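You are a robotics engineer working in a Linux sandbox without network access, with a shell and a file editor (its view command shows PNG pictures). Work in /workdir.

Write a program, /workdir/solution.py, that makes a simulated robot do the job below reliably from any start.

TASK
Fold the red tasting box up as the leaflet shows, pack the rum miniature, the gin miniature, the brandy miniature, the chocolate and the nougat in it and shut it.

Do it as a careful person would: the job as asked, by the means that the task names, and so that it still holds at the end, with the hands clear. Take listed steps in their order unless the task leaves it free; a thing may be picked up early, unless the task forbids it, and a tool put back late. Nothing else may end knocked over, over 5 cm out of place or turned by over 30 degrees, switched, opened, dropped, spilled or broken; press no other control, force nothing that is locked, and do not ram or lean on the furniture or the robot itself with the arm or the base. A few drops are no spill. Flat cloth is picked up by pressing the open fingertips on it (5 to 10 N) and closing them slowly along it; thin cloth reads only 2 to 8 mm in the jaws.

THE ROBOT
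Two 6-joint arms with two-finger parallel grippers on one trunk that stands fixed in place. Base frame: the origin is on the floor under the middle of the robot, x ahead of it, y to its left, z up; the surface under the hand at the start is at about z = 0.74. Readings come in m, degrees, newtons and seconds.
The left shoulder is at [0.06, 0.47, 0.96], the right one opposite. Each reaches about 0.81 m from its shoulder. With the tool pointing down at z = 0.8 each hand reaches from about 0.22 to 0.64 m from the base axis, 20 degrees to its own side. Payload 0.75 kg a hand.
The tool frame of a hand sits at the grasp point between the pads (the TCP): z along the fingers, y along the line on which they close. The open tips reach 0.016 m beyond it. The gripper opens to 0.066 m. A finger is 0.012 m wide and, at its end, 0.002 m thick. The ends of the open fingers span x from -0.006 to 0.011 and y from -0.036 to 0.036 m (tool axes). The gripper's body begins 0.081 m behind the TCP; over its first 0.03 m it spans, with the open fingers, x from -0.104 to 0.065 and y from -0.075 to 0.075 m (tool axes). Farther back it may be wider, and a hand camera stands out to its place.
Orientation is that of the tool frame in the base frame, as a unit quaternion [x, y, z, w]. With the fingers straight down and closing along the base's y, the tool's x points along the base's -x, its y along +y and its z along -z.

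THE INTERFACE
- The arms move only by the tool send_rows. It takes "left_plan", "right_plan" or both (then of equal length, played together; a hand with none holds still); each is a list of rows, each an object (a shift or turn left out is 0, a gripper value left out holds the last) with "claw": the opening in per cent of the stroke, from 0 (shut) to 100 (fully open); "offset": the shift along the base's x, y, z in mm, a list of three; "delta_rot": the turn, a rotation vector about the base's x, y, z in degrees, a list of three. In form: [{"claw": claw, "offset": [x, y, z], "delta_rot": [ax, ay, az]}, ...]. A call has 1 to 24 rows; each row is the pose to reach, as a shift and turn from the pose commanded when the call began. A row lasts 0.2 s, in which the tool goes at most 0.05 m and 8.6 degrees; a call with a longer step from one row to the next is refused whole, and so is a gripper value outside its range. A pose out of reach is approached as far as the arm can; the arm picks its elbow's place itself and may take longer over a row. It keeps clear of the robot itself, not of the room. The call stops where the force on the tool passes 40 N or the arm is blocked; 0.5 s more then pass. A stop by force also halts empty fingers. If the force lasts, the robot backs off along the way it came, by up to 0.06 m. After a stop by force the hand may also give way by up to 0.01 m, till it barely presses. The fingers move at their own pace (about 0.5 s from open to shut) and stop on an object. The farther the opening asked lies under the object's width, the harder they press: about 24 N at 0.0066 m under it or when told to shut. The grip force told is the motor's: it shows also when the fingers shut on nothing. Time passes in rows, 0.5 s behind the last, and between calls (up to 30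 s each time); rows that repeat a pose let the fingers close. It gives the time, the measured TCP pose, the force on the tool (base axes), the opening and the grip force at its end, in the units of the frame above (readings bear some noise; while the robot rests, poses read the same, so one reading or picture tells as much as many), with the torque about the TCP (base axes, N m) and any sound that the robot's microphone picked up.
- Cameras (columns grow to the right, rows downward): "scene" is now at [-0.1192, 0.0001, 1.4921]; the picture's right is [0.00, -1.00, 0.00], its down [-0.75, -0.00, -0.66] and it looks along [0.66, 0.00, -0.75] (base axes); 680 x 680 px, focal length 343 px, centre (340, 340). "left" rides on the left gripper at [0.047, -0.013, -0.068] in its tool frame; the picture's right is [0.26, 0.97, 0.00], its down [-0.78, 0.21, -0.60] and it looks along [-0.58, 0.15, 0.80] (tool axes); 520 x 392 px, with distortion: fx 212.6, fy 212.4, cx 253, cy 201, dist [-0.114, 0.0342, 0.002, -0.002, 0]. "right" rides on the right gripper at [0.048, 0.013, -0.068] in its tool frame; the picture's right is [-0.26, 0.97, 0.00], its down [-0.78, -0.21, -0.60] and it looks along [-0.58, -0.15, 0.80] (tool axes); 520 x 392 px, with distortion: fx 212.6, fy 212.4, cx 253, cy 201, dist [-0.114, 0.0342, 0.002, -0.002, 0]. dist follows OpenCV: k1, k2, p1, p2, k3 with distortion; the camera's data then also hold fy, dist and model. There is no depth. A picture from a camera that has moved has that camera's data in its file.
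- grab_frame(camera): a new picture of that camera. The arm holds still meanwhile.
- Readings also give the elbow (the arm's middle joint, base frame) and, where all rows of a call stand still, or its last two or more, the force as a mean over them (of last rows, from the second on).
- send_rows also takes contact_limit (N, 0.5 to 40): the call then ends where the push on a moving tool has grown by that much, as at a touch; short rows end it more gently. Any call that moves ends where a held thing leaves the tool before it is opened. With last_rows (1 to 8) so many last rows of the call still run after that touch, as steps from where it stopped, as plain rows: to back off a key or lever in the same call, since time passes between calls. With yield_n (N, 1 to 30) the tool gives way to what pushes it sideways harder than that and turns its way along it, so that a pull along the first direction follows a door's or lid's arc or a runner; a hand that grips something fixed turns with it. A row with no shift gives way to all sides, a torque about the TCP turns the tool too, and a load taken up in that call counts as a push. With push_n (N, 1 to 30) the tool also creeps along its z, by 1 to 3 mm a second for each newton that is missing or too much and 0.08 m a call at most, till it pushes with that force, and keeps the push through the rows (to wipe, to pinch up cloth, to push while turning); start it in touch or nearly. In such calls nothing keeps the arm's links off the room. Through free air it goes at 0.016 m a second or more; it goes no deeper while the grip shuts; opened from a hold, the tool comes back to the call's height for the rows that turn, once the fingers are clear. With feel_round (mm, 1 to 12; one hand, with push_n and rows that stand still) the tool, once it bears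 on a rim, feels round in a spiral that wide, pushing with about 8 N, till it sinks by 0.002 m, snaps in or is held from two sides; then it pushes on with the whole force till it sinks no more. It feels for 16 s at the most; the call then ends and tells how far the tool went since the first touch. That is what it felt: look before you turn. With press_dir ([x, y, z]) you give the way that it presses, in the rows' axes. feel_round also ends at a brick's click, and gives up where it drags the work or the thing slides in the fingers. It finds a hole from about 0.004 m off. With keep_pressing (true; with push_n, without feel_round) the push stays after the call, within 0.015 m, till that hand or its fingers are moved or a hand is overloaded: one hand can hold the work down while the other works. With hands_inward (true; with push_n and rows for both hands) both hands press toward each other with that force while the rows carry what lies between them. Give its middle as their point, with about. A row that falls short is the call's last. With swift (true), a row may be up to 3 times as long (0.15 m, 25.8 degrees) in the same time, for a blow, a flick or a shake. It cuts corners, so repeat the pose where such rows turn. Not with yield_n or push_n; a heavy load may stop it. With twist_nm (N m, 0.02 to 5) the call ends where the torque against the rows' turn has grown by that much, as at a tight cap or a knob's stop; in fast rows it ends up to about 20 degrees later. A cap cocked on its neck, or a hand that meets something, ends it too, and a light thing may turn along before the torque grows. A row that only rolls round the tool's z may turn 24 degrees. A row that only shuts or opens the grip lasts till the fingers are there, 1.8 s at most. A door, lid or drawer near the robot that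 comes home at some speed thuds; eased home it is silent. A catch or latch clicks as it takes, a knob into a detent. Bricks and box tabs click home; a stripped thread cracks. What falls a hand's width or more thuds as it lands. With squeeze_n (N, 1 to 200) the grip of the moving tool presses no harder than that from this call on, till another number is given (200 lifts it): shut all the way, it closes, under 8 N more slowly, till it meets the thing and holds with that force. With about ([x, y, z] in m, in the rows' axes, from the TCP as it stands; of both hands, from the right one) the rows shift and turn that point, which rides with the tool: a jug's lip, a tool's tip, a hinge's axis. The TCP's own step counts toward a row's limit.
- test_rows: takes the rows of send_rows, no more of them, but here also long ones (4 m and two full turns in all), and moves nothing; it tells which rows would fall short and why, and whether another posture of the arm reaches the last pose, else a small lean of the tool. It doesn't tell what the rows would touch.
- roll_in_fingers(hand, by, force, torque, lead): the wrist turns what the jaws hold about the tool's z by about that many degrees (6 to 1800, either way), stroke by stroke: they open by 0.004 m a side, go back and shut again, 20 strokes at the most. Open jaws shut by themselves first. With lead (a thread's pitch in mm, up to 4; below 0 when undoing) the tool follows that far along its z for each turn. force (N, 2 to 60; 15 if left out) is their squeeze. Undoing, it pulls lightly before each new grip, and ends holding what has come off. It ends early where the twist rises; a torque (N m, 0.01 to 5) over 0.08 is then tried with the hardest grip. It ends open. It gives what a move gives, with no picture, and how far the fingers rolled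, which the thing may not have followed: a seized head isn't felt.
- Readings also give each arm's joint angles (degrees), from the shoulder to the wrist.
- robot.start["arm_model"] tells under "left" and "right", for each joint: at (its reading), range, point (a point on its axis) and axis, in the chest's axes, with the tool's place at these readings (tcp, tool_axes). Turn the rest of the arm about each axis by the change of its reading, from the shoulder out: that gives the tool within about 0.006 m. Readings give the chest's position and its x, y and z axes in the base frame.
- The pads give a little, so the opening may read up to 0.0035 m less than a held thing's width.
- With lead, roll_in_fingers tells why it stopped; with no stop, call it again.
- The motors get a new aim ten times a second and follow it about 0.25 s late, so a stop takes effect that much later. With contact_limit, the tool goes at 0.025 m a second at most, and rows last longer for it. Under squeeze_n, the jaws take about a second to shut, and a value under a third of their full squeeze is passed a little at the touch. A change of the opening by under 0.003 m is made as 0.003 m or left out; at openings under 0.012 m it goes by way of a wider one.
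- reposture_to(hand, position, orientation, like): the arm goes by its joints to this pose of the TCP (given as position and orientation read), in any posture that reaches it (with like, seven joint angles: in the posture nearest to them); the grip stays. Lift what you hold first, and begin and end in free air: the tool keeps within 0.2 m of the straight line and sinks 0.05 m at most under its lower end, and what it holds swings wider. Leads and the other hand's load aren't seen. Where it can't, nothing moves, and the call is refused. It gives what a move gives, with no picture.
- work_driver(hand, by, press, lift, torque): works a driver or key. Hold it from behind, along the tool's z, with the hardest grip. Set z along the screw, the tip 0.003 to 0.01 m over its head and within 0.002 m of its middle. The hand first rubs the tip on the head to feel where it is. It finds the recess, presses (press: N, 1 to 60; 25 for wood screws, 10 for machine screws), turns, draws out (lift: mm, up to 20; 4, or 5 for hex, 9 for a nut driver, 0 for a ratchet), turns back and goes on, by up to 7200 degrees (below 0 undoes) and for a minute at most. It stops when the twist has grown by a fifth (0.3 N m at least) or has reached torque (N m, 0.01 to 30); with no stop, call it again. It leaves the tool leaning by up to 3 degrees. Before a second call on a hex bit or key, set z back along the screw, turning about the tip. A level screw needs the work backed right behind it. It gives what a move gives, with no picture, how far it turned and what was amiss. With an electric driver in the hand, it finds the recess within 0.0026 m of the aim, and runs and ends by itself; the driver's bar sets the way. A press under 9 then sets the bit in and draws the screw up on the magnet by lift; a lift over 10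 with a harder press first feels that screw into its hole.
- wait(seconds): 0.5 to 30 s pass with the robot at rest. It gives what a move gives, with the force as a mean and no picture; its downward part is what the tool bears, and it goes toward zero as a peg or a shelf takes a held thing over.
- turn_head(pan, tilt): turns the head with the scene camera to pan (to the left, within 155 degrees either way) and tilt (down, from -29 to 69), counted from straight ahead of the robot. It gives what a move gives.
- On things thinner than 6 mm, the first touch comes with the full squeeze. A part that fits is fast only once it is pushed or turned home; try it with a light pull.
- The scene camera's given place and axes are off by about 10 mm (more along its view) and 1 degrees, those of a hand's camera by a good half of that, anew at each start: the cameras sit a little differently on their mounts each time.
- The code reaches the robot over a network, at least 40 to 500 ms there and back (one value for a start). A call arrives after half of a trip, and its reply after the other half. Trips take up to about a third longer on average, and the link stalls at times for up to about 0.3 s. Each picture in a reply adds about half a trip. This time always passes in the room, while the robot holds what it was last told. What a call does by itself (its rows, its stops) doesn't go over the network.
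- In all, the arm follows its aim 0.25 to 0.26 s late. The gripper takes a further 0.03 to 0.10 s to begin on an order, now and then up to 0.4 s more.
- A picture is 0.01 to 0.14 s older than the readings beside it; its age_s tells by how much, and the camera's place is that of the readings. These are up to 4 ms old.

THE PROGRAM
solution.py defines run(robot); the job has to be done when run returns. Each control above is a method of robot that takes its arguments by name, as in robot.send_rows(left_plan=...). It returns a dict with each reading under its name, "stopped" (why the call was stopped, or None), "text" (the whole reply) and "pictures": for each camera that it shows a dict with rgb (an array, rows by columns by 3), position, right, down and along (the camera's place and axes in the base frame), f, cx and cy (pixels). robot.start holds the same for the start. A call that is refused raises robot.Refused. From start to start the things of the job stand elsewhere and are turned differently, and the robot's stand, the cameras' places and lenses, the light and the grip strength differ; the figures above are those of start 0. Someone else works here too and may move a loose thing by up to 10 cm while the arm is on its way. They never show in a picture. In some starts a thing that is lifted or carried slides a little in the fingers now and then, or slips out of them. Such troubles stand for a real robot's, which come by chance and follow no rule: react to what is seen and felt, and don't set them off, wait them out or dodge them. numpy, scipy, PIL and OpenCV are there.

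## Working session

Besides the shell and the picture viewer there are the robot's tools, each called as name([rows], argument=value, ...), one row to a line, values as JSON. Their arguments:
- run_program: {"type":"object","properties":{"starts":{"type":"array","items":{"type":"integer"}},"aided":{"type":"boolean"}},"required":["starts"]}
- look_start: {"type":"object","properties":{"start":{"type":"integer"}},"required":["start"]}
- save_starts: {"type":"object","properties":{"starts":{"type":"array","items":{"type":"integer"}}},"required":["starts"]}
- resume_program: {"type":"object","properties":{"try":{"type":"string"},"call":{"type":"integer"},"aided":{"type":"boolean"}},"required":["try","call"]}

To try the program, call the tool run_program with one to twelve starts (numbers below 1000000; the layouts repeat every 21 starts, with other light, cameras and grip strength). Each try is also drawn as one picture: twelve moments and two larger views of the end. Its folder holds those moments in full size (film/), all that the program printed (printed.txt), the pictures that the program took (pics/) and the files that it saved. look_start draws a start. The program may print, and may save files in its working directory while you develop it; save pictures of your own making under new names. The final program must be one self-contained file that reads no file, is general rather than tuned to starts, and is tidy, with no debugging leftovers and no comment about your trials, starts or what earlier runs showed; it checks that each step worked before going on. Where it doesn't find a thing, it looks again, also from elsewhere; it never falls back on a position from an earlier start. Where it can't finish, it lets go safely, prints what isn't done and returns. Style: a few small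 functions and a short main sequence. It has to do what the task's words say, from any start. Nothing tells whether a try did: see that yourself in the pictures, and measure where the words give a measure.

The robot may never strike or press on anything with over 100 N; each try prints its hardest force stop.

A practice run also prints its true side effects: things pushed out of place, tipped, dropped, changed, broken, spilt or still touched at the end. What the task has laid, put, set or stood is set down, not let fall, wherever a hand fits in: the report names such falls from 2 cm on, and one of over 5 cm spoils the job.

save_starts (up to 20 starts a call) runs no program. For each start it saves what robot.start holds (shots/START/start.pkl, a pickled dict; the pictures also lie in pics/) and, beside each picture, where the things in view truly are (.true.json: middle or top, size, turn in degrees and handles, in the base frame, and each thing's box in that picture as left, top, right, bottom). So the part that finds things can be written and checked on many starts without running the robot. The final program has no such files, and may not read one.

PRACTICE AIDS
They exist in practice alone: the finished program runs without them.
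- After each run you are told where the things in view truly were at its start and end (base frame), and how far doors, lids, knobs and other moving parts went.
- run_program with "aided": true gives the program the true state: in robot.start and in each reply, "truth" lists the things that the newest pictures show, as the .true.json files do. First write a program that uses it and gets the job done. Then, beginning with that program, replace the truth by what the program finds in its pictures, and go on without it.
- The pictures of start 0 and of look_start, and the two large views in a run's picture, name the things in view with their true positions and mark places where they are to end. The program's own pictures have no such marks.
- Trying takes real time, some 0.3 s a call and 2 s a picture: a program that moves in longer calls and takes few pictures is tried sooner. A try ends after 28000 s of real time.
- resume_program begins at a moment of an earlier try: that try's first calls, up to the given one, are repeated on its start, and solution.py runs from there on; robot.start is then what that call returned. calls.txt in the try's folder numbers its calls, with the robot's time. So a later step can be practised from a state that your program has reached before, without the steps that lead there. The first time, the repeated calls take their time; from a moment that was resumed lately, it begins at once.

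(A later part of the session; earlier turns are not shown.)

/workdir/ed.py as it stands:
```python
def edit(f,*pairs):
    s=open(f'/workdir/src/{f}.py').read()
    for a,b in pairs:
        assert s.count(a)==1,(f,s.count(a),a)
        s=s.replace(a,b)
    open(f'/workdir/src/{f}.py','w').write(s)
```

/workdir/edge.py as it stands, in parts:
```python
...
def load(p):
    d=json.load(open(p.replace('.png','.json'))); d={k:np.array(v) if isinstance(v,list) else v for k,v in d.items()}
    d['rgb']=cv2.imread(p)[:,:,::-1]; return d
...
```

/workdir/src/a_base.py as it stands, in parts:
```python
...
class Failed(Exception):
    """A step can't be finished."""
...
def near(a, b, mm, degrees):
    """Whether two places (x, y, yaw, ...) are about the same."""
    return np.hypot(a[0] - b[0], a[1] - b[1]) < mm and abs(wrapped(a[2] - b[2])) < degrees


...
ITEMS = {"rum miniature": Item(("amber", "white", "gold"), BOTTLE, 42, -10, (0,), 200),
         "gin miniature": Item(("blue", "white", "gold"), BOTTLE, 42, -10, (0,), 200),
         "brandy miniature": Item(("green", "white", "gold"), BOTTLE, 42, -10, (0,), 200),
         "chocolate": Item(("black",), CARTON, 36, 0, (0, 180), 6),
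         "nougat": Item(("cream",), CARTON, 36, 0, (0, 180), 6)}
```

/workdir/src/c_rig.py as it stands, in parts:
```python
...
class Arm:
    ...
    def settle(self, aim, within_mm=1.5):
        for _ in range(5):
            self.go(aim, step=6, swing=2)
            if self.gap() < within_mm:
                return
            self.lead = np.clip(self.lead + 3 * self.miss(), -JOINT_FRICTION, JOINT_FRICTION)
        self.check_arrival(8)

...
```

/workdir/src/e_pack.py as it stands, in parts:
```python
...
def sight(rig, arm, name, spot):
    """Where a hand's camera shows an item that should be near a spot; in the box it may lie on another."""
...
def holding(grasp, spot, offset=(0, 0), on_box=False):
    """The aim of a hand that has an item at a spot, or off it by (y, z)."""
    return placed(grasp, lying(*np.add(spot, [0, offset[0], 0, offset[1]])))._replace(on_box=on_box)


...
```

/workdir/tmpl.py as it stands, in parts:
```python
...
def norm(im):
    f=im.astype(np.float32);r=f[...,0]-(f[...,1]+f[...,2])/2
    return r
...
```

```bash
cd /workdir && ls runs/090_start37 | grep -vE "jpg|pkl"; python3 - <<'E'
import pickle,numpy as np,glob
from scipy.spatial.transform import Rotation as R
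L=pickle.load(open('/workdir/runs/090_start37/log.pkl','rb'))
for n,c,r,x,arms in L:
    if 63<=n<=66:
        print(n,np.round(R.from_quat(r['right_orientation']).as_matrix()[:,2],2),[(t['name'][:3],t.get('tilt')) for t in r.get('truth',[]) if 'mini' in t['name']])
print([t for t in L[5][2]['truth'] if t['name'] in('chocolate','nougat')])
# all moves of items lying on the table that the hand did not hold
for f in sorted(glob.glob('/workdir/runs/08[2-5]_*/log.pkl')+glob.glob('/workdir/runs/090_*/log.pkl')):
    L=pickle.load(open(f,'rb')); last={}
    for n,c,r,x,arms in L:
        for t in r.get('truth',[]):
            if 'box' in t['name'] or 'leaf' in t['name']: continue
            p=np.array(t['centre'])*1000
            if t['name'] in last and np.linalg.norm(p-last[t['name']][0])>12 and p[2]<751 and last[t['name']][0][2]<751 and p[2]>740:
                d=min(np.linalg.norm(np.array(r[s+'_position'])*1000-p) for s in('left','right'))
                print(f.split('/')[3],last[t['name']][1],n,c[:22],t['name'][:6],(p-last[t['name']][0]).round()[:2],'hand',round(d))
            last[t['name']]=(p,n)
E
```

```text
calls.txt
film
film.png
pics
printed.txt
solution.py
trace.txt
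63 [-0.17  0.09 -0.98] [('rum', 1), ('gin', 0), ('bra', 0)]
64 [-0.09 -0.04 -0.99] [('rum', 19), ('gin', 0), ('bra', 0)]
65 [ 0.01 -0.19 -0.98] [('rum', 1), ('gin', 0), ('bra', 0)]
66 [ 0.01 -0.19 -0.98] [('rum', 1), ('gin', 0), ('bra', 0)]
[{'name': 'chocolate', 'centre': [0.341, 0.352, 0.749], 'size': [0.085, 0.036, 0.019], 'yaw': -146.0, 'tilt': 0, 'foot_top_z': [0.74, 0.759]}, {'name': 'nougat', 'centre': [0.338, 0.195, 0.749], 'size': [0.085, 0.036, 0.019], 'yaw': -142.0, 'tilt': 0, 'foot_top_z': [0.74, 0.759]}]
082_start31 70 71 go<travel<take gin mi [ 11. -13.] hand 67
082_start31 71 73 work<let_go<set_down gin mi [ 42. -46.] hand 104
082_start7 35 37 go<travel<take gin mi [-4. 57.] hand 88
082_start7 37 39 work<let_go<set_down gin mi [-2. 26.] hand 108
083_start16 59 60 go<travel<carry gin mi [23. -8.] hand 67
083_start16 60 61 go<travel<carry gin mi [20. -8.] hand 48
083_start18 734 735 go<travel<take nougat [-23. -32.] hand 86
083_start18 735 737 work<let_go<set_down nougat [-18. -27.] hand 107
083_start24 54 56 work<let_go<set_down rum mi [ 64. -26.] hand 94
083_start32 70 71 go<travel<take brandy [ 26. -40.] hand 84
083_start32 71 73 work<let_go<set_down brandy [  7. -13.] hand 94
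083_start7 53 54 go<travel<take chocol [-9. 19.] hand 86
083_start7 54 56 work<let_go<set_down chocol [-25.  48.] hand 125
083_start7 427 428 work<latch<fold_front nougat [-3. 14.] hand 353
084_start16 58 59 go<travel<carry gin mi [24. -9.] hand 66
084_start16 59 60 go<travel<carry gin mi [ 46. -26.] hand 39
084_start16 480 481 work<pinch_wall<latch chocol [-1. 20.] hand 339
084_start16 480 481 work<pinch_wall<latch nougat [ 1. 13.] hand 354
084_start16 893 894 work<lift<take gin mi [12. -7.] hand 35
084_start39 464 465 work<press_tabs<g brandy [ -2. -15.] hand 444
084_start39 665 666 work<press_tabs<g brandy [  2. -13.] hand 493
085_start10 36 38 go<settle<lift brandy [ -8. -71.] hand 84
085_start13 36 38 go<settle<lift rum mi [ 21. -50.] hand 60
085_start2 33 36 go<travel<take chocol [ 42. -25.] hand 80
085_start7 617 619 work<let_go<set_down rum mi [-21. -90.] hand 133
090_start37 63 64 go<travel<carry gin mi [ 26. -10.] hand 67
090_start37 64 65 go<travel<carry gin mi [ 26. -11.] hand 43
090_start57 53 55 go<settle<lift gin mi [ 11. -96.] hand 112
```

```bash
cd /workdir && python3 - <<'E'
from ed import edit
edit('e_pack',
('''def lift(arm, name, grasp, spot):
    arm.settle(holding(grasp, spot, (0, 24)), 2)
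    arm.settle(holding(grasp, spot))
''','''def lift(arm, name, grasp, spot):
    arm.settle(holding(grasp, spot))
'''),
('''    """Lifts an item after a look from just above it; gives the grasp and the goal that go together."""
''','''    """Lifts an item, keeping an eye on it on the way down; gives the grasp and the goal that go together."""
'''),
('''        rig.spots[name] = sight(rig, arm, name, planned)
        if near(rig.spots[name], planned, 12, 12):
            break
    lift(arm, name, grasp, rig.spots[name])
''','''        spot = rig.spots[name] = sight(rig, arm, name, planned)
        if near(spot, planned, 12, 12):
            break
    arm.settle(holding(grasp, spot, (0, 24)), 2)
    if not near(sight(rig, arm, name, spot), spot, 12, 12):
        raise Failed(f"the {name} has moved")
    lift(arm, name, grasp, spot)
'''),
('''    clearance = 28 if not route.on_box''','''    clearance = 43 if not route.on_box'''),
('''            lift(arm, name, grasp._replace(opening=ITEMS[name].width + 8), rig.spots[name])
''','''            narrow = grasp._replace(opening=ITEMS[name].width + 8)
            arm.settle(holding(narrow, rig.spots[name], (0, 24)), 2)
            lift(arm, name, narrow, rig.spots[name])
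'''))
E
./mk
```

```text
(no output)
```

run_program(starts=[58,45,47,53,55,35,38,60,40,41,73,63], aided=true)

```text
start 58: the program ran to its end; ended at 1654 s after 804 calls; force stops 0; side effects: none; picture: runs/091_start58/film.png
truly, at the start (base frame, m): red tasting box middle [0.455, -0.156, 0.741], turned -16.0 degrees; rum miniature middle [0.277, -0.412, 0.75], turned -112.0 degrees; red tasting box inside top [0.455, -0.154, 0.743], turned -16.0 degrees; gin miniature middle [0.589, -0.465, 0.75], turned -39.0 degrees; brandy miniature middle [0.348, -0.518, 0.75], turned -102.0 degrees; chocolate middle [0.341, 0.352, 0.749], turned -146.0 degrees; nougat middle [0.338, 0.196, 0.749], turned -142.0 degrees; red tasting box inner wall middle [0.413, -0.305, 0.741], turned to -0.0 degrees (shut 90.0, open 0.0); red tasting box left back ear middle [0.361, -0.025, 0.741], turned to 0.0 degrees (shut 90.0, open 0.0); red tasting box wall top middle [0.42, -0.279, 0.741], turned to -0.0 degrees (shut 90.0, open 0.0); red tasting box left lid wing middle [0.398, 0.067, 0.741], turned to 0.0 degrees (shut 90.0, open 0.0); red tasting box front wall middle [0.428, -0.253, 0.741], turned to -0.0 degrees (shut 90.0, open 0.0); red tasting box left side middle [0.334, -0.122, 0.741], turned to 0.0 degrees (shut 90.0, open 0.0); red tasting box left front ear middle [0.306, -0.22, 0.741], turned to -0.0 degrees (shut 90.0, open 0.0); red tasting box right front ear middle [0.548, -0.288, 0.741], turned to -0.0 degrees (shut 90.0, open 0.0); red tasting box back wall middle [0.482, -0.059, 0.741], turned to -0.0 degrees (shut 90.0, open 0.0)
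truly, at the end (base frame, m): red tasting box middle [0.396, 0.006, 0.741], turned 0.0 degrees; rum miniature middle [0.45, -0.008, 0.753], turned 2.0 degrees; red tasting box inside top [0.396, 0.008, 0.743], turned 0.0 degrees; gin miniature middle [0.342, -0.01, 0.753], turned 0.0 degrees; brandy miniature middle [0.397, -0.008, 0.753], turned 1.0 degrees; chocolate middle [0.446, 0.059, 0.752], turned -180.0 degrees; nougat middle [0.347, 0.059, 0.752], turned -178.0 degrees; red tasting box left back ear middle [0.321, 0.079, 0.765], turned to 89.8 degrees (shut 90.0, open 0.0); red tasting box back wall middle [0.395, 0.083, 0.766], turned to 90.3 degrees (shut 90.0, open 0.0); red tasting box wall top middle [0.396, -0.068, 0.789], turned to 92.1 degrees (shut 90.0, open 0.0); red tasting box front wall middle [0.396, -0.071, 0.766], turned to 89.4 degrees (shut 90.0, open 0.0); red tasting box inner wall middle [0.396, -0.064, 0.766], turned to 87.0 degrees (shut 90.0, open 0.0); red tasting box right back ear middle [0.47, 0.08, 0.766], turned to 89.8 degrees (shut 90.0, open 0.0)
truly, parts that move: red tasting box inner wall turns from 90 (shut) to 0 (open) degrees: -0 at the start, -0 to 130 on the way, 87 at the end; red tasting box left back ear turns from 90 (shut) to 0 (open) degrees: 0 at the start, -3.1 to 150.2 on the way, 89.8 at the end; red tasting box wall top turns from 90 (shut) to 0 (open) degrees: -0 at the start, -1 to 93.8 on the way, 92.1 at the end; red tasting box left lid wing turns from 90 (shut) to 0 (open) degrees: 0 at the start, 0 to 137.5 on the way, 87.8 at the end; red tasting box front wall turns from 90 (shut) to 0 (open) degrees: -0 at the start, -2.4 to 90.6 on the way, 89.4 at the end; red tasting box left side turns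 from 90 (shut) to 0 (open) degrees: 0 at the start, 0 to 136.6 on the way, 90 at the end; red tasting box left front ear turns from 90 (shut) to 0 (open) degrees: -0 at the start, -3 to 150 on the way, 89.6 at the end; red tasting box right front ear turns from 90 (shut) to 0 (open) degrees: -0 at the start, -7.3 to 149 on the way, 89.6 at the end
DONE
0@0 1@34 2@113 3@239 4@309 5@414 6@559 7@584 8@757 fr89 ri92 in87 ba90 nbe90 fbe90 real 1398s (moves 1199 pics 88)

start 45: the program ran to its end; ended at 1749 s after 772 calls; force stops 0; side effects: none; picture: runs/091_start45/film.png
truly, at the start (base frame, m): red tasting box middle [0.428, -0.013, 0.741], turned 26.0 degrees; rum miniature middle [0.328, -0.3, 0.75], turned 148.0 degrees; red tasting box inside top [0.427, -0.012, 0.743], turned 26.0 degrees; gin miniature middle [0.655, -0.208, 0.75], turned -54.0 degrees; brandy miniature middle [0.304, -0.435, 0.75], turned 155.0 degrees; chocolate middle [0.37, 0.347, 0.749], turned 138.0 degrees; nougat middle [0.421, 0.486, 0.749], turned 125.0 degrees; red tasting box left front ear middle [0.36, -0.161, 0.741], turned to -0.0 degrees (shut 90.0, open 0.0); red tasting box left side middle [0.315, -0.069, 0.741], turned to 0.0 degrees (shut 90.0, open 0.0); red tasting box inner wall middle [0.496, -0.153, 0.741], turned to -0.0 degrees (shut 90.0, open 0.0); red tasting box wall top middle [0.484, -0.129, 0.741], turned to -0.0 degrees (shut 90.0, open 0.0); red tasting box front wall middle [0.472, -0.104, 0.741], turned to -0.0 degrees (shut 90.0, open 0.0); red tasting box left lid wing middle [0.237, 0.115, 0.741], turned to 0.0 degrees (shut 90.0, open 0.0); red tasting box lid middle [0.342, 0.163, 0.741], turned to -0.0 degrees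 (shut 90.0, open 0.0); red tasting box left back ear middle [0.271, 0.021, 0.741], turned to 0.0 degrees (shut 90.0, open 0.0); red tasting box back wall middle [0.383, 0.077, 0.741], turned to -0.0 degrees (shut 90.0, open 0.0)
truly, at the end (base frame, m): red tasting box middle [0.383, 0.009, 0.741], turned 2.0 degrees; rum miniature middle [0.438, -0.003, 0.753], turned 2.0 degrees; red tasting box inside top [0.383, 0.011, 0.743], turned 2.0 degrees; gin miniature middle [0.33, -0.005, 0.753], turned 1.0 degrees; brandy miniature middle [0.384, -0.006, 0.753], turned 2.0 degrees; chocolate middle [0.428, 0.064, 0.752], turned 1.0 degrees; nougat middle [0.334, 0.06, 0.752], turned -178.0 degrees; red tasting box back wall middle [0.381, 0.086, 0.766], turned to 89.8 degrees (shut 90.0, open 0.0); red tasting box left back ear middle [0.306, 0.08, 0.765], turned to 89.6 degrees (shut 90.0, open 0.0); red tasting box wall top middle [0.385, -0.065, 0.79], turned to 90.4 degrees (shut 90.0, open 0.0); red tasting box front wall middle [0.385, -0.068, 0.766], turned to 89.4 degrees (shut 90.0, open 0.0); red tasting box right back ear middle [0.456, 0.084, 0.766], turned to 89.6 degrees (shut 90.0, open 0.0); red tasting box inner wall middle [0.385, -0.061, 0.766], turned to 88.8 degrees (shut 90.0, open 0.0)
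truly, parts that move: red tasting box left front ear turns from 90 (shut) to 0 (open) degrees: -0 at the start, -4.2 to 149.3 on the way, 89.6 at the end; red tasting box left side turns from 90 (shut) to 0 (open) degrees: 0 at the start, 0 to 137.5 on the way, 89.9 at the end; red tasting box inner wall turns from 90 (shut) to 0 (open) degrees: -0 at the start, -0 to 128.4 on the way, 88.8 at the end; red tasting box wall top turns from 90 (shut) to 0 (open) degrees: -0 at the start, -1 to 92.1 on the way, 90.4 at the end; red tasting box front wall turns from 90 (shut) to 0 (open) degrees: -0 at the start, -1.9 to 90.7 on the way, 89.4 at the end; red tasting box left lid wing turns from 90 (shut) to 0 (open) degrees: 0 at the start, 0 to 137.1 on the way, 87.8 at the end; red tasting box lid turns from 90 (shut) to 0 (open) degrees: -0 at the start, -1.4 to 92.9 on the way, 92.9 at the end; red tasting box left back ear turns from 90 (shut) to 0 (open) degrees: 0 at the start, -4.4 to 150 on the way, 89.6 at the end
DONE
0@0 1@34 2@99 3@211 4@283 5@392 6@544 7@570 8@725 ri90 in89 ba90 nbe90 fbe90 real 1440s (moves 1238 pics 96)

start 47: the program ran to its end; ended at 1644 s after 788 calls; force stops 0; side effects: none; picture: runs/091_start47/film.png
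truly, at the start (base frame, m): red tasting box middle [0.446, -0.106, 0.741], turned 9.0 degrees; rum miniature middle [0.483, -0.345, 0.75], turned 98.0 degrees; red tasting box inside top [0.446, -0.104, 0.743], turned 9.0 degrees; gin miniature middle [0.356, -0.429, 0.75], turned -160.0 degrees; brandy miniature middle [0.618, -0.385, 0.75], turned -114.0 degrees; chocolate middle [0.573, 0.247, 0.749], turned 84.0 degrees; nougat middle [0.37, 0.284, 0.749], turned 143.0 degrees; red tasting box left lid wing middle [0.301, 0.072, 0.741], turned to 0.0 degrees (shut 90.0, open 0.0); red tasting box lid middle [0.415, 0.088, 0.741], turned to 0.0 degrees (shut 90.0, open 0.0); red tasting box left back ear middle [0.306, -0.027, 0.741], turned to 0.0 degrees (shut 90.0, open 0.0); red tasting box back wall middle [0.43, -0.007, 0.741], turned to -0.0 degrees (shut 90.0, open 0.0); red tasting box lid flap middle [0.4, 0.178, 0.741], turned to 0.0 degrees (shut 90.0, open 0.0); red tasting box left side middle [0.322, -0.126, 0.741], turned to 0.0 degrees (shut 90.0, open 0.0); red tasting box right lid wing middle [0.528, 0.109, 0.741], turned to 0.0 degrees (shut 90.0, open 0.0); red tasting box right back ear middle [0.554, 0.013, 0.741], turned to 0.0 degrees (shut 90.0, open 0.0); red tasting box inner wall middle [0.471, -0.259, 0.741], turned to -0.0 degrees (shut 90.0, open 0.0)
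truly, at the end (base frame, m): red tasting box middle [0.397, -0.001, 0.741], turned 2.0 degrees; rum miniature middle [0.453, -0.011, 0.753], turned 4.0 degrees; red tasting box inside top [0.397, 0.001, 0.743], turned 2.0 degrees; gin miniature middle [0.345, -0.016, 0.753], turned 2.0 degrees; brandy miniature middle [0.399, -0.015, 0.753], turned 2.0 degrees; chocolate middle [0.441, 0.054, 0.752], turned 1.0 degrees; nougat middle [0.349, 0.05, 0.752], turned -177.0 degrees; red tasting box wall top middle [0.4, -0.075, 0.789], turned to 92.0 degrees (shut 90.0, open 0.0); red tasting box back wall middle [0.394, 0.076, 0.766], turned to 89.8 degrees (shut 90.0, open 0.0); red tasting box left back ear middle [0.32, 0.069, 0.766], turned to 89.6 degrees (shut 90.0, open 0.0); red tasting box front wall middle [0.4, -0.078, 0.766], turned to 89.4 degrees (shut 90.0, open 0.0); red tasting box inner wall middle [0.4, -0.071, 0.766], turned to 87.1 degrees (shut 90.0, open 0.0); red tasting box right back ear middle [0.469, 0.075, 0.766], turned to 89.6 degrees (shut 90.0, open 0.0)
truly, parts that move: red tasting box left lid wing turns from 90 (shut) to 0 (open) degrees: 0 at the start, 0 to 137 on the way, 87.8 at the end; red tasting box lid turns from 90 (shut) to 0 (open) degrees: 0 at the start, -1.7 to 92.9 on the way, 92.9 at the end; red tasting box left back ear turns from 90 (shut) to 0 (open) degrees: 0 at the start, -3.7 to 149.4 on the way, 89.6 at the end; red tasting box back wall turns from 90 (shut) to 0 (open) degrees: -0 at the start, -2.8 to 90.5 on the way, 89.8 at the end; red tasting box lid flap turns from 90 (shut) to 0 (open) degrees: 0 at the start, 0 to 137.9 on the way, 87.3 at the end; red tasting box left side turns from 90 (shut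) to 0 (open) degrees: 0 at the start, 0 to 137 on the way, 89.6 at the end; red tasting box right lid wing turns from 90 (shut) to 0 (open) degrees: 0 at the start, 0 to 139.9 on the way, 87.8 at the end; red tasting box right back ear turns from 90 (shut) to 0 (open) degrees: 0 at the start, -6.8 to 149.4 on the way, 89.6 at the end
DONE
0@0 1@34 2@103 3@221 4@288 5@386 6@524 7@549 8@742 fr89 ri92 in87 ba90 nbe90 fbe90 real 1407s (moves 1193 pics 90)

start 53: the program ran to its end; ended at 1584 s after 782 calls; force stops 0; side effects: none; picture: runs/091_start53/film.png
truly, at the start (base frame, m): red tasting box middle [0.367, -0.079, 0.741], turned 10.0 degrees; rum miniature middle [0.306, -0.328, 0.75], turned -7.0 degrees; red tasting box inside top [0.367, -0.078, 0.743], turned 10.0 degrees; gin miniature middle [0.379, -0.48, 0.75], turned -165.0 degrees; brandy miniature middle [0.652, -0.219, 0.75], turned -85.0 degrees; chocolate middle [0.321, 0.316, 0.749], turned -39.0 degrees; nougat middle [0.526, 0.458, 0.749], turned 14.0 degrees; red tasting box inner wall middle [0.395, -0.232, 0.741], turned to -0.0 degrees (shut 90.0, open 0.0); red tasting box wall top middle [0.39, -0.205, 0.741], turned to -0.0 degrees (shut 90.0, open 0.0); red tasting box front wall middle [0.385, -0.178, 0.741], turned to -0.0 degrees (shut 90.0, open 0.0); red tasting box lid middle [0.332, 0.114, 0.741], turned to 0.0 degrees (shut 90.0, open 0.0); red tasting box left lid wing middle [0.218, 0.096, 0.741], turned to 0.0 degrees (shut 90.0, open 0.0); red tasting box back wall middle [0.349, 0.02, 0.741], turned to -0.0 degrees (shut 90.0, open 0.0); red tasting box left front ear middle [0.262, -0.203, 0.741], turned to -0.0 degrees (shut 90.0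, open 0.0); red tasting box left back ear middle [0.226, -0.003, 0.741], turned to 0.0 degrees (shut 90.0, open 0.0); red tasting box lid flap middle [0.316, 0.203, 0.741], turned to 0.0 degrees (shut 90.0, open 0.0)
truly, at the end (base frame, m): red tasting box middle [0.388, 0.004, 0.741], turned 2.0 degrees; rum miniature middle [0.444, -0.006, 0.753], turned 2.0 degrees; red tasting box inside top [0.388, 0.006, 0.743], turned 2.0 degrees; gin miniature middle [0.335, -0.011, 0.753], turned 1.0 degrees; brandy miniature middle [0.389, -0.011, 0.753], turned 2.0 degrees; chocolate middle [0.435, 0.06, 0.752], turned 2.0 degrees; nougat middle [0.34, 0.056, 0.752], turned 4.0 degrees; red tasting box back wall middle [0.385, 0.081, 0.766], turned to 90.3 degrees (shut 90.0, open 0.0); red tasting box left back ear middle [0.311, 0.075, 0.766], turned to 89.8 degrees (shut 90.0, open 0.0); red tasting box wall top middle [0.391, -0.069, 0.79], turned to 90.2 degrees (shut 90.0, open 0.0); red tasting box front wall middle [0.391, -0.072, 0.766], turned to 89.4 degrees (shut 90.0, open 0.0); red tasting box right back ear middle [0.46, 0.08, 0.766], turned to 89.8 degrees (shut 90.0, open 0.0); red tasting box inner wall middle [0.391, -0.065, 0.766], turned to 89.0 degrees (shut 90.0, open 0.0)
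truly, parts that move: red tasting box inner wall turns from 90 (shut) to 0 (open) degrees: -0 at the start, -0 to 132.9 on the way, 89 at the end; red tasting box wall top turns from 90 (shut) to 0 (open) degrees: -0 at the start, -1 to 92.1 on the way, 90.2 at the end; red tasting box front wall turns from 90 (shut) to 0 (open) degrees: -0 at the start, -1.2 to 90.6 on the way, 89.4 at the end; red tasting box lid turns from 90 (shut) to 0 (open) degrees: 0 at the start, -1.7 to 92.3 on the way, 92.3 at the end; red tasting box left lid wing turns from 90 (shut) to 0 (open) degrees: 0 at the start, 0 to 136.9 on the way, 87.8 at the end; red tasting box back wall turns from 90 (shut) to 0 (open) degrees: -0 at the start, -2.3 to 90.5 on the way, 90.3 at the end; red tasting box left front ear turns from 90 (shut) to 0 (open) degrees: -0 at the start, -3.9 to 149.8 on the way, 89.6 at the end; red tasting box left back ear turns from 90 (shut) to 0 (open) degrees: 0 at the start, -4 to 149.7 on the way, 89.8 at the end
DONE
0@0 1@34 2@91 3@201 4@269 5@374 6@529 7@554 8@734 ri90 in89 ba90 nbe90 fbe90 real 1348s (moves 1158 pics 80)

start 55: the program ran to its end; ended at 1513 s after 768 calls; force stops 1, the hardest at 40 N; side effects: none; picture: runs/091_start55/film.png
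truly, at the start (base frame, m): red tasting box middle [0.316, -0.079, 0.741], turned -2.0 degrees; rum miniature middle [0.243, -0.39, 0.75], turned -27.0 degrees; red tasting box inside top [0.316, -0.077, 0.743], turned -2.0 degrees; gin miniature middle [0.549, -0.314, 0.75], turned 102.0 degrees; brandy miniature middle [0.399, -0.473, 0.75], turned 94.0 degrees; chocolate middle [0.368, 0.368, 0.749], turned -67.0 degrees; nougat middle [0.507, 0.199, 0.749], turned 90.0 degrees; red tasting box back wall middle [0.32, 0.022, 0.741], turned to -0.0 degrees (shut 90.0, open 0.0); red tasting box lid middle [0.324, 0.118, 0.741], turned to 0.0 degrees (shut 90.0, open 0.0); red tasting box left back ear middle [0.195, 0.027, 0.741], turned to 0.0 degrees (shut 90.0, open 0.0); red tasting box left lid wing middle [0.209, 0.125, 0.741], turned to 0.0 degrees (shut 90.0, open 0.0); red tasting box left side middle [0.191, -0.073, 0.741], turned to 0.0 degrees (shut 90.0, open 0.0); red tasting box lid flap middle [0.328, 0.209, 0.741], turned to 0.0 degrees (shut 90.0, open 0.0); red tasting box right lid wing middle [0.44, 0.116, 0.741], turned to 0.0 degrees (shut 90.0, open 0.0); red tasting box right back ear middle [0.446, 0.016, 0.741], turned to 0.0 degrees (shut 90.0, open 0.0); red tasting box right front ear middle [0.437, -0.186, 0.741], turned to -0.0 degrees (shut 90.0, open 0.0)
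truly, at the end (base frame, m): red tasting box middle [0.379, 0.003, 0.741], turned 3.0 degrees; rum miniature middle [0.435, -0.006, 0.753], turned 4.0 degrees; red tasting box inside top [0.378, 0.004, 0.743], turned 3.0 degrees; gin miniature middle [0.326, -0.012, 0.753], turned 1.0 degrees; brandy miniature middle [0.382, -0.012, 0.753], turned 3.0 degrees; chocolate middle [0.424, 0.059, 0.752], turned 2.0 degrees; nougat middle [0.329, 0.054, 0.752], turned -176.0 degrees; red tasting box wall top middle [0.382, -0.071, 0.789], turned to 92.0 degrees (shut 90.0, open 0.0); red tasting box back wall middle [0.375, 0.079, 0.766], turned to 89.6 degrees (shut 90.0, open 0.0); red tasting box front wall middle [0.382, -0.074, 0.766], turned to 89.4 degrees (shut 90.0, open 0.0); red tasting box left back ear middle [0.301, 0.072, 0.765], turned to 89.6 degrees (shut 90.0, open 0.0); red tasting box inner wall middle [0.382, -0.067, 0.766], turned to 87.2 degrees (shut 90.0, open 0.0); red tasting box right back ear middle [0.45, 0.08, 0.766], turned to 89.6 degrees (shut 90.0, open 0.0)
truly, parts that move: red tasting box back wall turns from 90 (shut) to 0 (open) degrees: -0 at the start, -2 to 90.5 on the way, 89.6 at the end; red tasting box lid turns from 90 (shut) to 0 (open) degrees: 0 at the start, -0.8 to 93.1 on the way, 93.1 at the end; red tasting box left back ear turns from 90 (shut) to 0 (open) degrees: 0 at the start, -4 to 149.9 on the way, 89.6 at the end; red tasting box left lid wing turns from 90 (shut) to 0 (open) degrees: 0 at the start, 0 to 137.5 on the way, 87.9 at the end; red tasting box left side turns from 90 (shut) to 0 (open) degrees: 0 at the start, 0 to 137.2 on the way, 90.2 at the end; red tasting box lid flap turns from 90 (shut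) to 0 (open) degrees: 0 at the start, 0 to 137 on the way, 87 at the end; red tasting box right lid wing turns from 90 (shut) to 0 (open) degrees: 0 at the start, 0 to 141.7 on the way, 87.8 at the end; red tasting box right back ear turns from 90 (shut) to 0 (open) degrees: 0 at the start, -8.3 to 150 on the way, 89.6 at the end
DONE
0@0 1@34 2@121 3@250 4@321 5@420 6@546 7@571 8@722 fr89 ri92 in87 ba90 nbe90 fbe90 real 1315s (moves 1141 pics 74)

start 35: the program ran to its end; ended at 1659 s after 764 calls; force stops 0; side effects: none; picture: runs/091_start35/film.png
truly, at the start (base frame, m): red tasting box middle [0.39, -0.223, 0.741], turned 4.0 degrees; rum miniature middle [0.336, -0.451, 0.75], turned 12.0 degrees; red tasting box inside top [0.39, -0.221, 0.743], turned 4.0 degrees; gin miniature middle [0.401, -0.609, 0.75], turned -43.0 degrees; brandy miniature middle [0.472, -0.503, 0.75], turned -70.0 degrees; chocolate middle [0.351, 0.28, 0.749], turned 62.0 degrees; nougat middle [0.486, 0.233, 0.749], turned 99.0 degrees; red tasting box left lid wing middle [0.26, -0.032, 0.741], turned to 0.0 degrees (shut 90.0, open 0.0); red tasting box lid middle [0.376, -0.027, 0.741], turned to -0.0 degrees (shut 90.0, open 0.0); red tasting box left back ear middle [0.257, -0.132, 0.741], turned to 0.0 degrees (shut 90.0, open 0.0); red tasting box lid flap middle [0.369, 0.064, 0.741], turned to 0.0 degrees (shut 90.0, open 0.0); red tasting box back wall middle [0.382, -0.122, 0.741], turned to 0.0 degrees (shut 90.0, open 0.0); red tasting box right lid wing middle [0.49, -0.016, 0.741], turned to 0.0 degrees (shut 90.0, open 0.0); red tasting box inner wall middle [0.401, -0.377, 0.741], turned to -0.0 degrees (shut 90.0, open 0.0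); red tasting box left front ear middle [0.272, -0.334, 0.741], turned to 0.0 degrees (shut 90.0, open 0.0); red tasting box left side middle [0.264, -0.232, 0.741], turned to 0.0 degrees (shut 90.0, open 0.0)
truly, at the end (base frame, m): red tasting box middle [0.386, 0.008, 0.741], turned 1.0 degrees; rum miniature middle [0.442, -0.004, 0.753], turned 2.0 degrees; red tasting box inside top [0.386, 0.01, 0.743], turned 1.0 degrees; gin miniature middle [0.332, -0.006, 0.753], turned 0.0 degrees; brandy miniature middle [0.388, -0.004, 0.753], turned 1.0 degrees; chocolate middle [0.433, 0.062, 0.752], turned -1.0 degrees; nougat middle [0.34, 0.06, 0.752], turned 2.0 degrees; red tasting box left back ear middle [0.31, 0.08, 0.766], turned to 89.6 degrees (shut 90.0, open 0.0); red tasting box back wall middle [0.385, 0.085, 0.766], turned to 90.0 degrees (shut 90.0, open 0.0); red tasting box wall top middle [0.387, -0.065, 0.789], turned to 90.8 degrees (shut 90.0, open 0.0); red tasting box front wall middle [0.387, -0.069, 0.766], turned to 89.4 degrees (shut 90.0, open 0.0); red tasting box right back ear middle [0.46, 0.083, 0.766], turned to 89.6 degrees (shut 90.0, open 0.0); red tasting box inner wall middle [0.387, -0.062, 0.766], turned to 88.4 degrees (shut 90.0, open 0.0)
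truly, parts that move: red tasting box left lid wing turns from 90 (shut) to 0 (open) degrees: 0 at the start, 0 to 137.6 on the way, 87.8 at the end; red tasting box lid turns from 90 (shut) to 0 (open) degrees: -0 at the start, -1.4 to 92.6 on the way, 92.6 at the end; red tasting box left back ear turns from 90 (shut) to 0 (open) degrees: 0 at the start, -4.3 to 149.7 on the way, 89.6 at the end; red tasting box lid flap turns from 90 (shut) to 0 (open) degrees: 0 at the start, 0 to 137.7 on the way, 87.6 at the end; red tasting box back wall turns from 90 (shut) to 0 (open) degrees: 0 at the start, -2.6 to 90.5 on the way, 90 at the end; red tasting box right lid wing turns from 90 (shut) to 0 (open) degrees: 0 at the start, 0 to 138.6 on the way, 87.8 at the end; red tasting box inner wall turns from 90 (shut) to 0 (open) degrees: -0 at the start, -0 to 132.7 on the way, 88.4 at the end; red tasting box left front ear turns from 90 (shut) to 0 (open) degrees: 0 at the start, -4.1 to 149.9 on the way, 89.6 at the end
DONE
0@0 1@34 2@74 3@210 4@278 5@377 6@513 7@540 8@718 ri91 in88 ba90 nbe90 fbe90 real 1432s (moves 1219 pics 93)

start 38: the program ran to its end; ended at 1504 s after 758 calls; force stops 0; side effects: none; picture: runs/091_start38/film.png
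truly, at the start (base frame, m): red tasting box middle [0.387, 0.015, 0.741], turned 14.0 degrees; rum miniature middle [0.467, -0.399, 0.75], turned 84.0 degrees; red tasting box inside top [0.386, 0.017, 0.743], turned 14.0 degrees; gin miniature middle [0.477, -0.279, 0.75], turned -178.0 degrees; brandy miniature middle [0.305, -0.4, 0.75], turned 1.0 degrees; chocolate middle [0.425, 0.433, 0.749], turned -76.0 degrees; nougat middle [0.51, 0.347, 0.749], turned 57.0 degrees; red tasting box back wall middle [0.362, 0.113, 0.741], turned to -0.0 degrees (shut 90.0, open 0.0); red tasting box lid middle [0.338, 0.205, 0.741], turned to 0.0 degrees (shut 90.0, open 0.0); red tasting box left back ear middle [0.24, 0.081, 0.741], turned to 0.0 degrees (shut 90.0, open 0.0); red tasting box left lid wing middle [0.225, 0.179, 0.741], turned to 0.0 degrees (shut 90.0, open 0.0); red tasting box right back ear middle [0.483, 0.143, 0.741], turned to 0.0 degrees (shut 90.0, open 0.0); red tasting box right lid wing middle [0.449, 0.237, 0.741], turned to 0.0 degrees (shut 90.0, open 0.0); red tasting box left side middle [0.265, -0.016, 0.741], turned to 0.0 degrees (shut 90.0, open 0.0); red tasting box lid flap middle [0.315, 0.293, 0.741], turned to 0.0 degrees (shut 90.0, open 0.0); red tasting box left front ear middle [0.291, -0.115, 0.741], turned to -0.0 degrees (shut 90.0, open 0.0)
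truly, at the end (base frame, m): red tasting box middle [0.391, 0.006, 0.741], turned 3.0 degrees; rum miniature middle [0.446, -0.003, 0.753], turned 4.0 degrees; red tasting box inside top [0.391, 0.008, 0.743], turned 3.0 degrees; gin miniature middle [0.337, -0.012, 0.753], turned 3.0 degrees; brandy miniature middle [0.393, -0.005, 0.753], turned 3.0 degrees; chocolate middle [0.435, 0.062, 0.752], turned -177.0 degrees; nougat middle [0.343, 0.058, 0.752], turned 4.0 degrees; red tasting box back wall middle [0.387, 0.083, 0.766], turned to 90.2 degrees (shut 90.0, open 0.0); red tasting box wall top middle [0.395, -0.067, 0.79], turned to 90.5 degrees (shut 90.0, open 0.0); red tasting box left back ear middle [0.312, 0.076, 0.766], turned to 89.7 degrees (shut 90.0, open 0.0); red tasting box front wall middle [0.395, -0.07, 0.766], turned to 89.4 degrees (shut 90.0, open 0.0); red tasting box right back ear middle [0.461, 0.084, 0.766], turned to 89.7 degrees (shut 90.0, open 0.0); red tasting box inner wall middle [0.394, -0.063, 0.766], turned to 88.6 degrees (shut 90.0, open 0.0)
truly, parts that move: red tasting box back wall turns from 90 (shut) to 0 (open) degrees: -0 at the start, -2.4 to 90.5 on the way, 90.2 at the end; red tasting box lid turns from 90 (shut) to 0 (open) degrees: 0 at the start, -1.8 to 92.4 on the way, 92.4 at the end; red tasting box left back ear turns from 90 (shut) to 0 (open) degrees: 0 at the start, -4.6 to 150.1 on the way, 89.7 at the end; red tasting box left lid wing turns from 90 (shut) to 0 (open) degrees: 0 at the start, 0 to 136.9 on the way, 87.8 at the end; red tasting box right back ear turns from 90 (shut) to 0 (open) degrees: 0 at the start, -8.3 to 149.7 on the way, 89.7 at the end; red tasting box right lid wing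 turns from 90 (shut) to 0 (open) degrees: 0 at the start, 0 to 139.4 on the way, 87.8 at the end; red tasting box left side turns from 90 (shut) to 0 (open) degrees: 0 at the start, 0 to 137.6 on the way, 89.3 at the end; red tasting box lid flap turns from 90 (shut) to 0 (open) degrees: 0 at the start, 0 to 137.6 on the way, 87.8 at the end
DONE
0@0 1@34 2@116 3@220 4@287 5@397 6@528 7@554 8@710 fr89 ri90 in89 ba90 nbe90 fbe90 real 1307s (moves 1129 pics 74)

start 60: the program ran to its end; ended at 1620 s after 826 calls; force stops 0; side effects: none; picture: runs/091_start60/film.png
truly, at the start (base frame, m): red tasting box middle [0.47, -0.046, 0.741], turned -169.0 degrees; rum miniature middle [0.347, -0.45, 0.75], turned -178.0 degrees; red tasting box inside top [0.471, -0.048, 0.743], turned -169.0 degrees; gin miniature middle [0.565, -0.428, 0.75], turned -156.0 degrees; brandy miniature middle [0.432, -0.408, 0.75], turned -180.0 degrees; chocolate middle [0.582, 0.268, 0.749], turned 130.0 degrees; nougat middle [0.414, 0.263, 0.749], turned -73.0 degrees; red tasting box right lid wing middle [0.397, -0.264, 0.741], turned to 0.0 degrees (shut 90.0, open 0.0); red tasting box right back ear middle [0.367, -0.169, 0.741], turned to 0.0 degrees (shut 90.0, open 0.0); red tasting box lid middle [0.509, -0.238, 0.741], turned to 0.0 degrees (shut 90.0, open 0.0); red tasting box lid flap middle [0.527, -0.328, 0.741], turned to 0.0 degrees (shut 90.0, open 0.0); red tasting box back wall middle [0.49, -0.145, 0.741], turned to -0.0 degrees (shut 90.0, open 0.0); red tasting box right side middle [0.347, -0.071, 0.741], turned to 0.0 degrees (shut 90.0, open 0.0); red tasting box right front ear middle [0.327, 0.029, 0.741], turned to -0.0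 degrees (shut 90.0, open 0.0); red tasting box wall top middle [0.445, 0.08, 0.741], turned to -0.0 degrees (shut 90.0, open 0.0); red tasting box inner wall middle [0.439, 0.106, 0.741], turned to 0.0 degrees (shut 90.0, open 0.0)
truly, at the end (base frame, m): red tasting box middle [0.396, -0.02, 0.741], turned 176.0 degrees; rum miniature middle [0.453, -0.007, 0.753], turned 176.0 degrees; red tasting box inside top [0.396, -0.021, 0.743], turned 176.0 degrees; gin miniature middle [0.342, -0.004, 0.753], turned 177.0 degrees; brandy miniature middle [0.4, -0.008, 0.753], turned 177.0 degrees; chocolate middle [0.439, -0.077, 0.752], turned -3.0 degrees; nougat middle [0.345, -0.07, 0.752], turned -6.0 degrees; red tasting box back wall middle [0.391, -0.096, 0.766], turned to 90.5 degrees (shut 90.0, open 0.0); red tasting box right back ear middle [0.316, -0.088, 0.766], turned to 90.0 degrees (shut 90.0, open 0.0); red tasting box wall top middle [0.401, 0.054, 0.789], turned to 91.4 degrees (shut 90.0, open 0.0); red tasting box front wall middle [0.401, 0.057, 0.766], turned to 89.4 degrees (shut 90.0, open 0.0); red tasting box inner wall middle [0.401, 0.05, 0.766], turned to 87.8 degrees (shut 90.0, open 0.0)
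truly, parts that move: red tasting box right lid wing turns from 90 (shut) to 0 (open) degrees: 0 at the start, 0 to 137.8 on the way, 87.8 at the end; red tasting box right back ear turns from 90 (shut) to 0 (open) degrees: 0 at the start, -3.9 to 149.6 on the way, 90 at the end; red tasting box lid turns from 90 (shut) to 0 (open) degrees: 0 at the start, -1.8 to 92.2 on the way, 92.2 at the end; red tasting box lid flap turns from 90 (shut) to 0 (open) degrees: 0 at the start, 0 to 137.2 on the way, 88.1 at the end; red tasting box back wall turns from 90 (shut) to 0 (open) degrees: -0 at the start, -2.1 to 90.5 on the way, 90.5 at the end; red tasting box right side turns from 90 (shut) to 0 (open) degrees: 0 at the start, 0 to 137.2 on the way, 89.5 at the end; red tasting box right front ear turns from 90 (shut) to 0 (open) degrees: -0 at the start, -3.8 to 150 on the way, 89.6 at the end; red tasting box wall top turns from 90 (shut) to 0 (open) degrees: -0 at the start, -1 to 93.1 on the way, 91.4 at the end
DONE
0@0 1@34 2@104 3@207 4@274 5@383 6@538 7@563 8@776 fr89 ri91 in88 ba90 fl88 nbe90 fbe90 real 1404s (moves 1202 pics 86)

start 40: the program ran to its end; ended at 1538 s after 751 calls; force stops 0; side effects: none; picture: runs/091_start40/film.png
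truly, at the start (base frame, m): red tasting box middle [0.399, -0.024, 0.741], turned -4.0 degrees; rum miniature middle [0.287, -0.279, 0.75], turned 180.0 degrees; red tasting box inside top [0.399, -0.022, 0.743], turned -4.0 degrees; gin miniature middle [0.404, -0.297, 0.75], turned -104.0 degrees; brandy miniature middle [0.397, -0.482, 0.75], turned -76.0 degrees; chocolate middle [0.364, 0.359, 0.749], turned -86.0 degrees; nougat middle [0.636, 0.298, 0.749], turned -16.0 degrees; red tasting box inner wall middle [0.386, -0.178, 0.741], turned to 0.0 degrees (shut 90.0, open 0.0); red tasting box wall top middle [0.389, -0.152, 0.741], turned to -0.0 degrees (shut 90.0, open 0.0); red tasting box left back ear middle [0.281, 0.086, 0.741], turned to 0.0 degrees (shut 90.0, open 0.0); red tasting box left lid wing middle [0.299, 0.184, 0.741], turned to 0.0 degrees (shut 90.0, open 0.0); red tasting box back wall middle [0.406, 0.077, 0.741], turned to -0.0 degrees (shut 90.0, open 0.0); red tasting box front wall middle [0.391, -0.124, 0.741], turned to -0.0 degrees (shut 90.0, open 0.0); red tasting box lid middle [0.414, 0.172, 0.741], turned to 0.0 degrees (shut 90.0, open 0.0); red tasting box right front ear middle [0.516, -0.136, 0.741], turned to -0.0 degrees (shut 90.0, open 0.0); red tasting box left side middle [0.273, -0.014, 0.741], turned to 0.0 degrees (shut 90.0, open 0.0)
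truly, at the end (base frame, m): red tasting box middle [0.393, 0.01, 0.741], turned 1.0 degrees; rum miniature middle [0.452, 0.0, 0.753], turned 1.0 degrees; red tasting box inside top [0.393, 0.012, 0.743], turned 1.0 degrees; gin miniature middle [0.34, -0.004, 0.753], turned 0.0 degrees; brandy miniature middle [0.395, -0.003, 0.753], turned 1.0 degrees; chocolate middle [0.439, 0.065, 0.752], turned -179.0 degrees; nougat middle [0.347, 0.061, 0.752], turned 2.0 degrees; red tasting box left back ear middle [0.317, 0.082, 0.766], turned to 89.6 degrees (shut 90.0, open 0.0); red tasting box back wall middle [0.392, 0.087, 0.766], turned to 89.8 degrees (shut 90.0, open 0.0); red tasting box wall top middle [0.395, -0.063, 0.789], turned to 91.5 degrees (shut 90.0, open 0.0); red tasting box front wall middle [0.395, -0.067, 0.766], turned to 89.4 degrees (shut 90.0, open 0.0); red tasting box inner wall middle [0.395, -0.059, 0.766], turned to 87.6 degrees (shut 90.0, open 0.0); red tasting box right back ear middle [0.467, 0.085, 0.766], turned to 89.6 degrees (shut 90.0, open 0.0)
truly, parts that move: red tasting box inner wall turns from 90 (shut) to 0 (open) degrees: 0 at the start, 0 to 133.1 on the way, 87.6 at the end; red tasting box wall top turns from 90 (shut) to 0 (open) degrees: -0 at the start, -1 to 93.3 on the way, 91.5 at the end; red tasting box left back ear turns from 90 (shut) to 0 (open) degrees: 0 at the start, -3.9 to 149.4 on the way, 89.6 at the end; red tasting box left lid wing turns from 90 (shut) to 0 (open) degrees: 0 at the start, 0 to 137.3 on the way, 87.8 at the end; red tasting box back wall turns from 90 (shut) to 0 (open) degrees: -0 at the start, -1.7 to 90.5 on the way, 89.8 at the end; red tasting box front wall turns from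 90 (shut) to 0 (open) degrees: -0 at the start, -1.8 to 90.6 on the way, 89.4 at the end; red tasting box lid turns from 90 (shut) to 0 (open) degrees: 0 at the start, -1.6 to 92.9 on the way, 92.9 at the end; red tasting box right front ear turns from 90 (shut) to 0 (open) degrees: -0 at the start, -6.9 to 148.9 on the way, 89.6 at the end
DONE
0@0 1@34 2@110 3@216 4@282 5@380 6@527 7@552 8@706 fr89 ri92 in88 ba90 nbe90 fbe90 real 1312s (moves 1121 pics 79)

start 41: the program ran to its end; ended at 1520 s after 793 calls; force stops 0; side effects: none; picture: runs/091_start41/film.png
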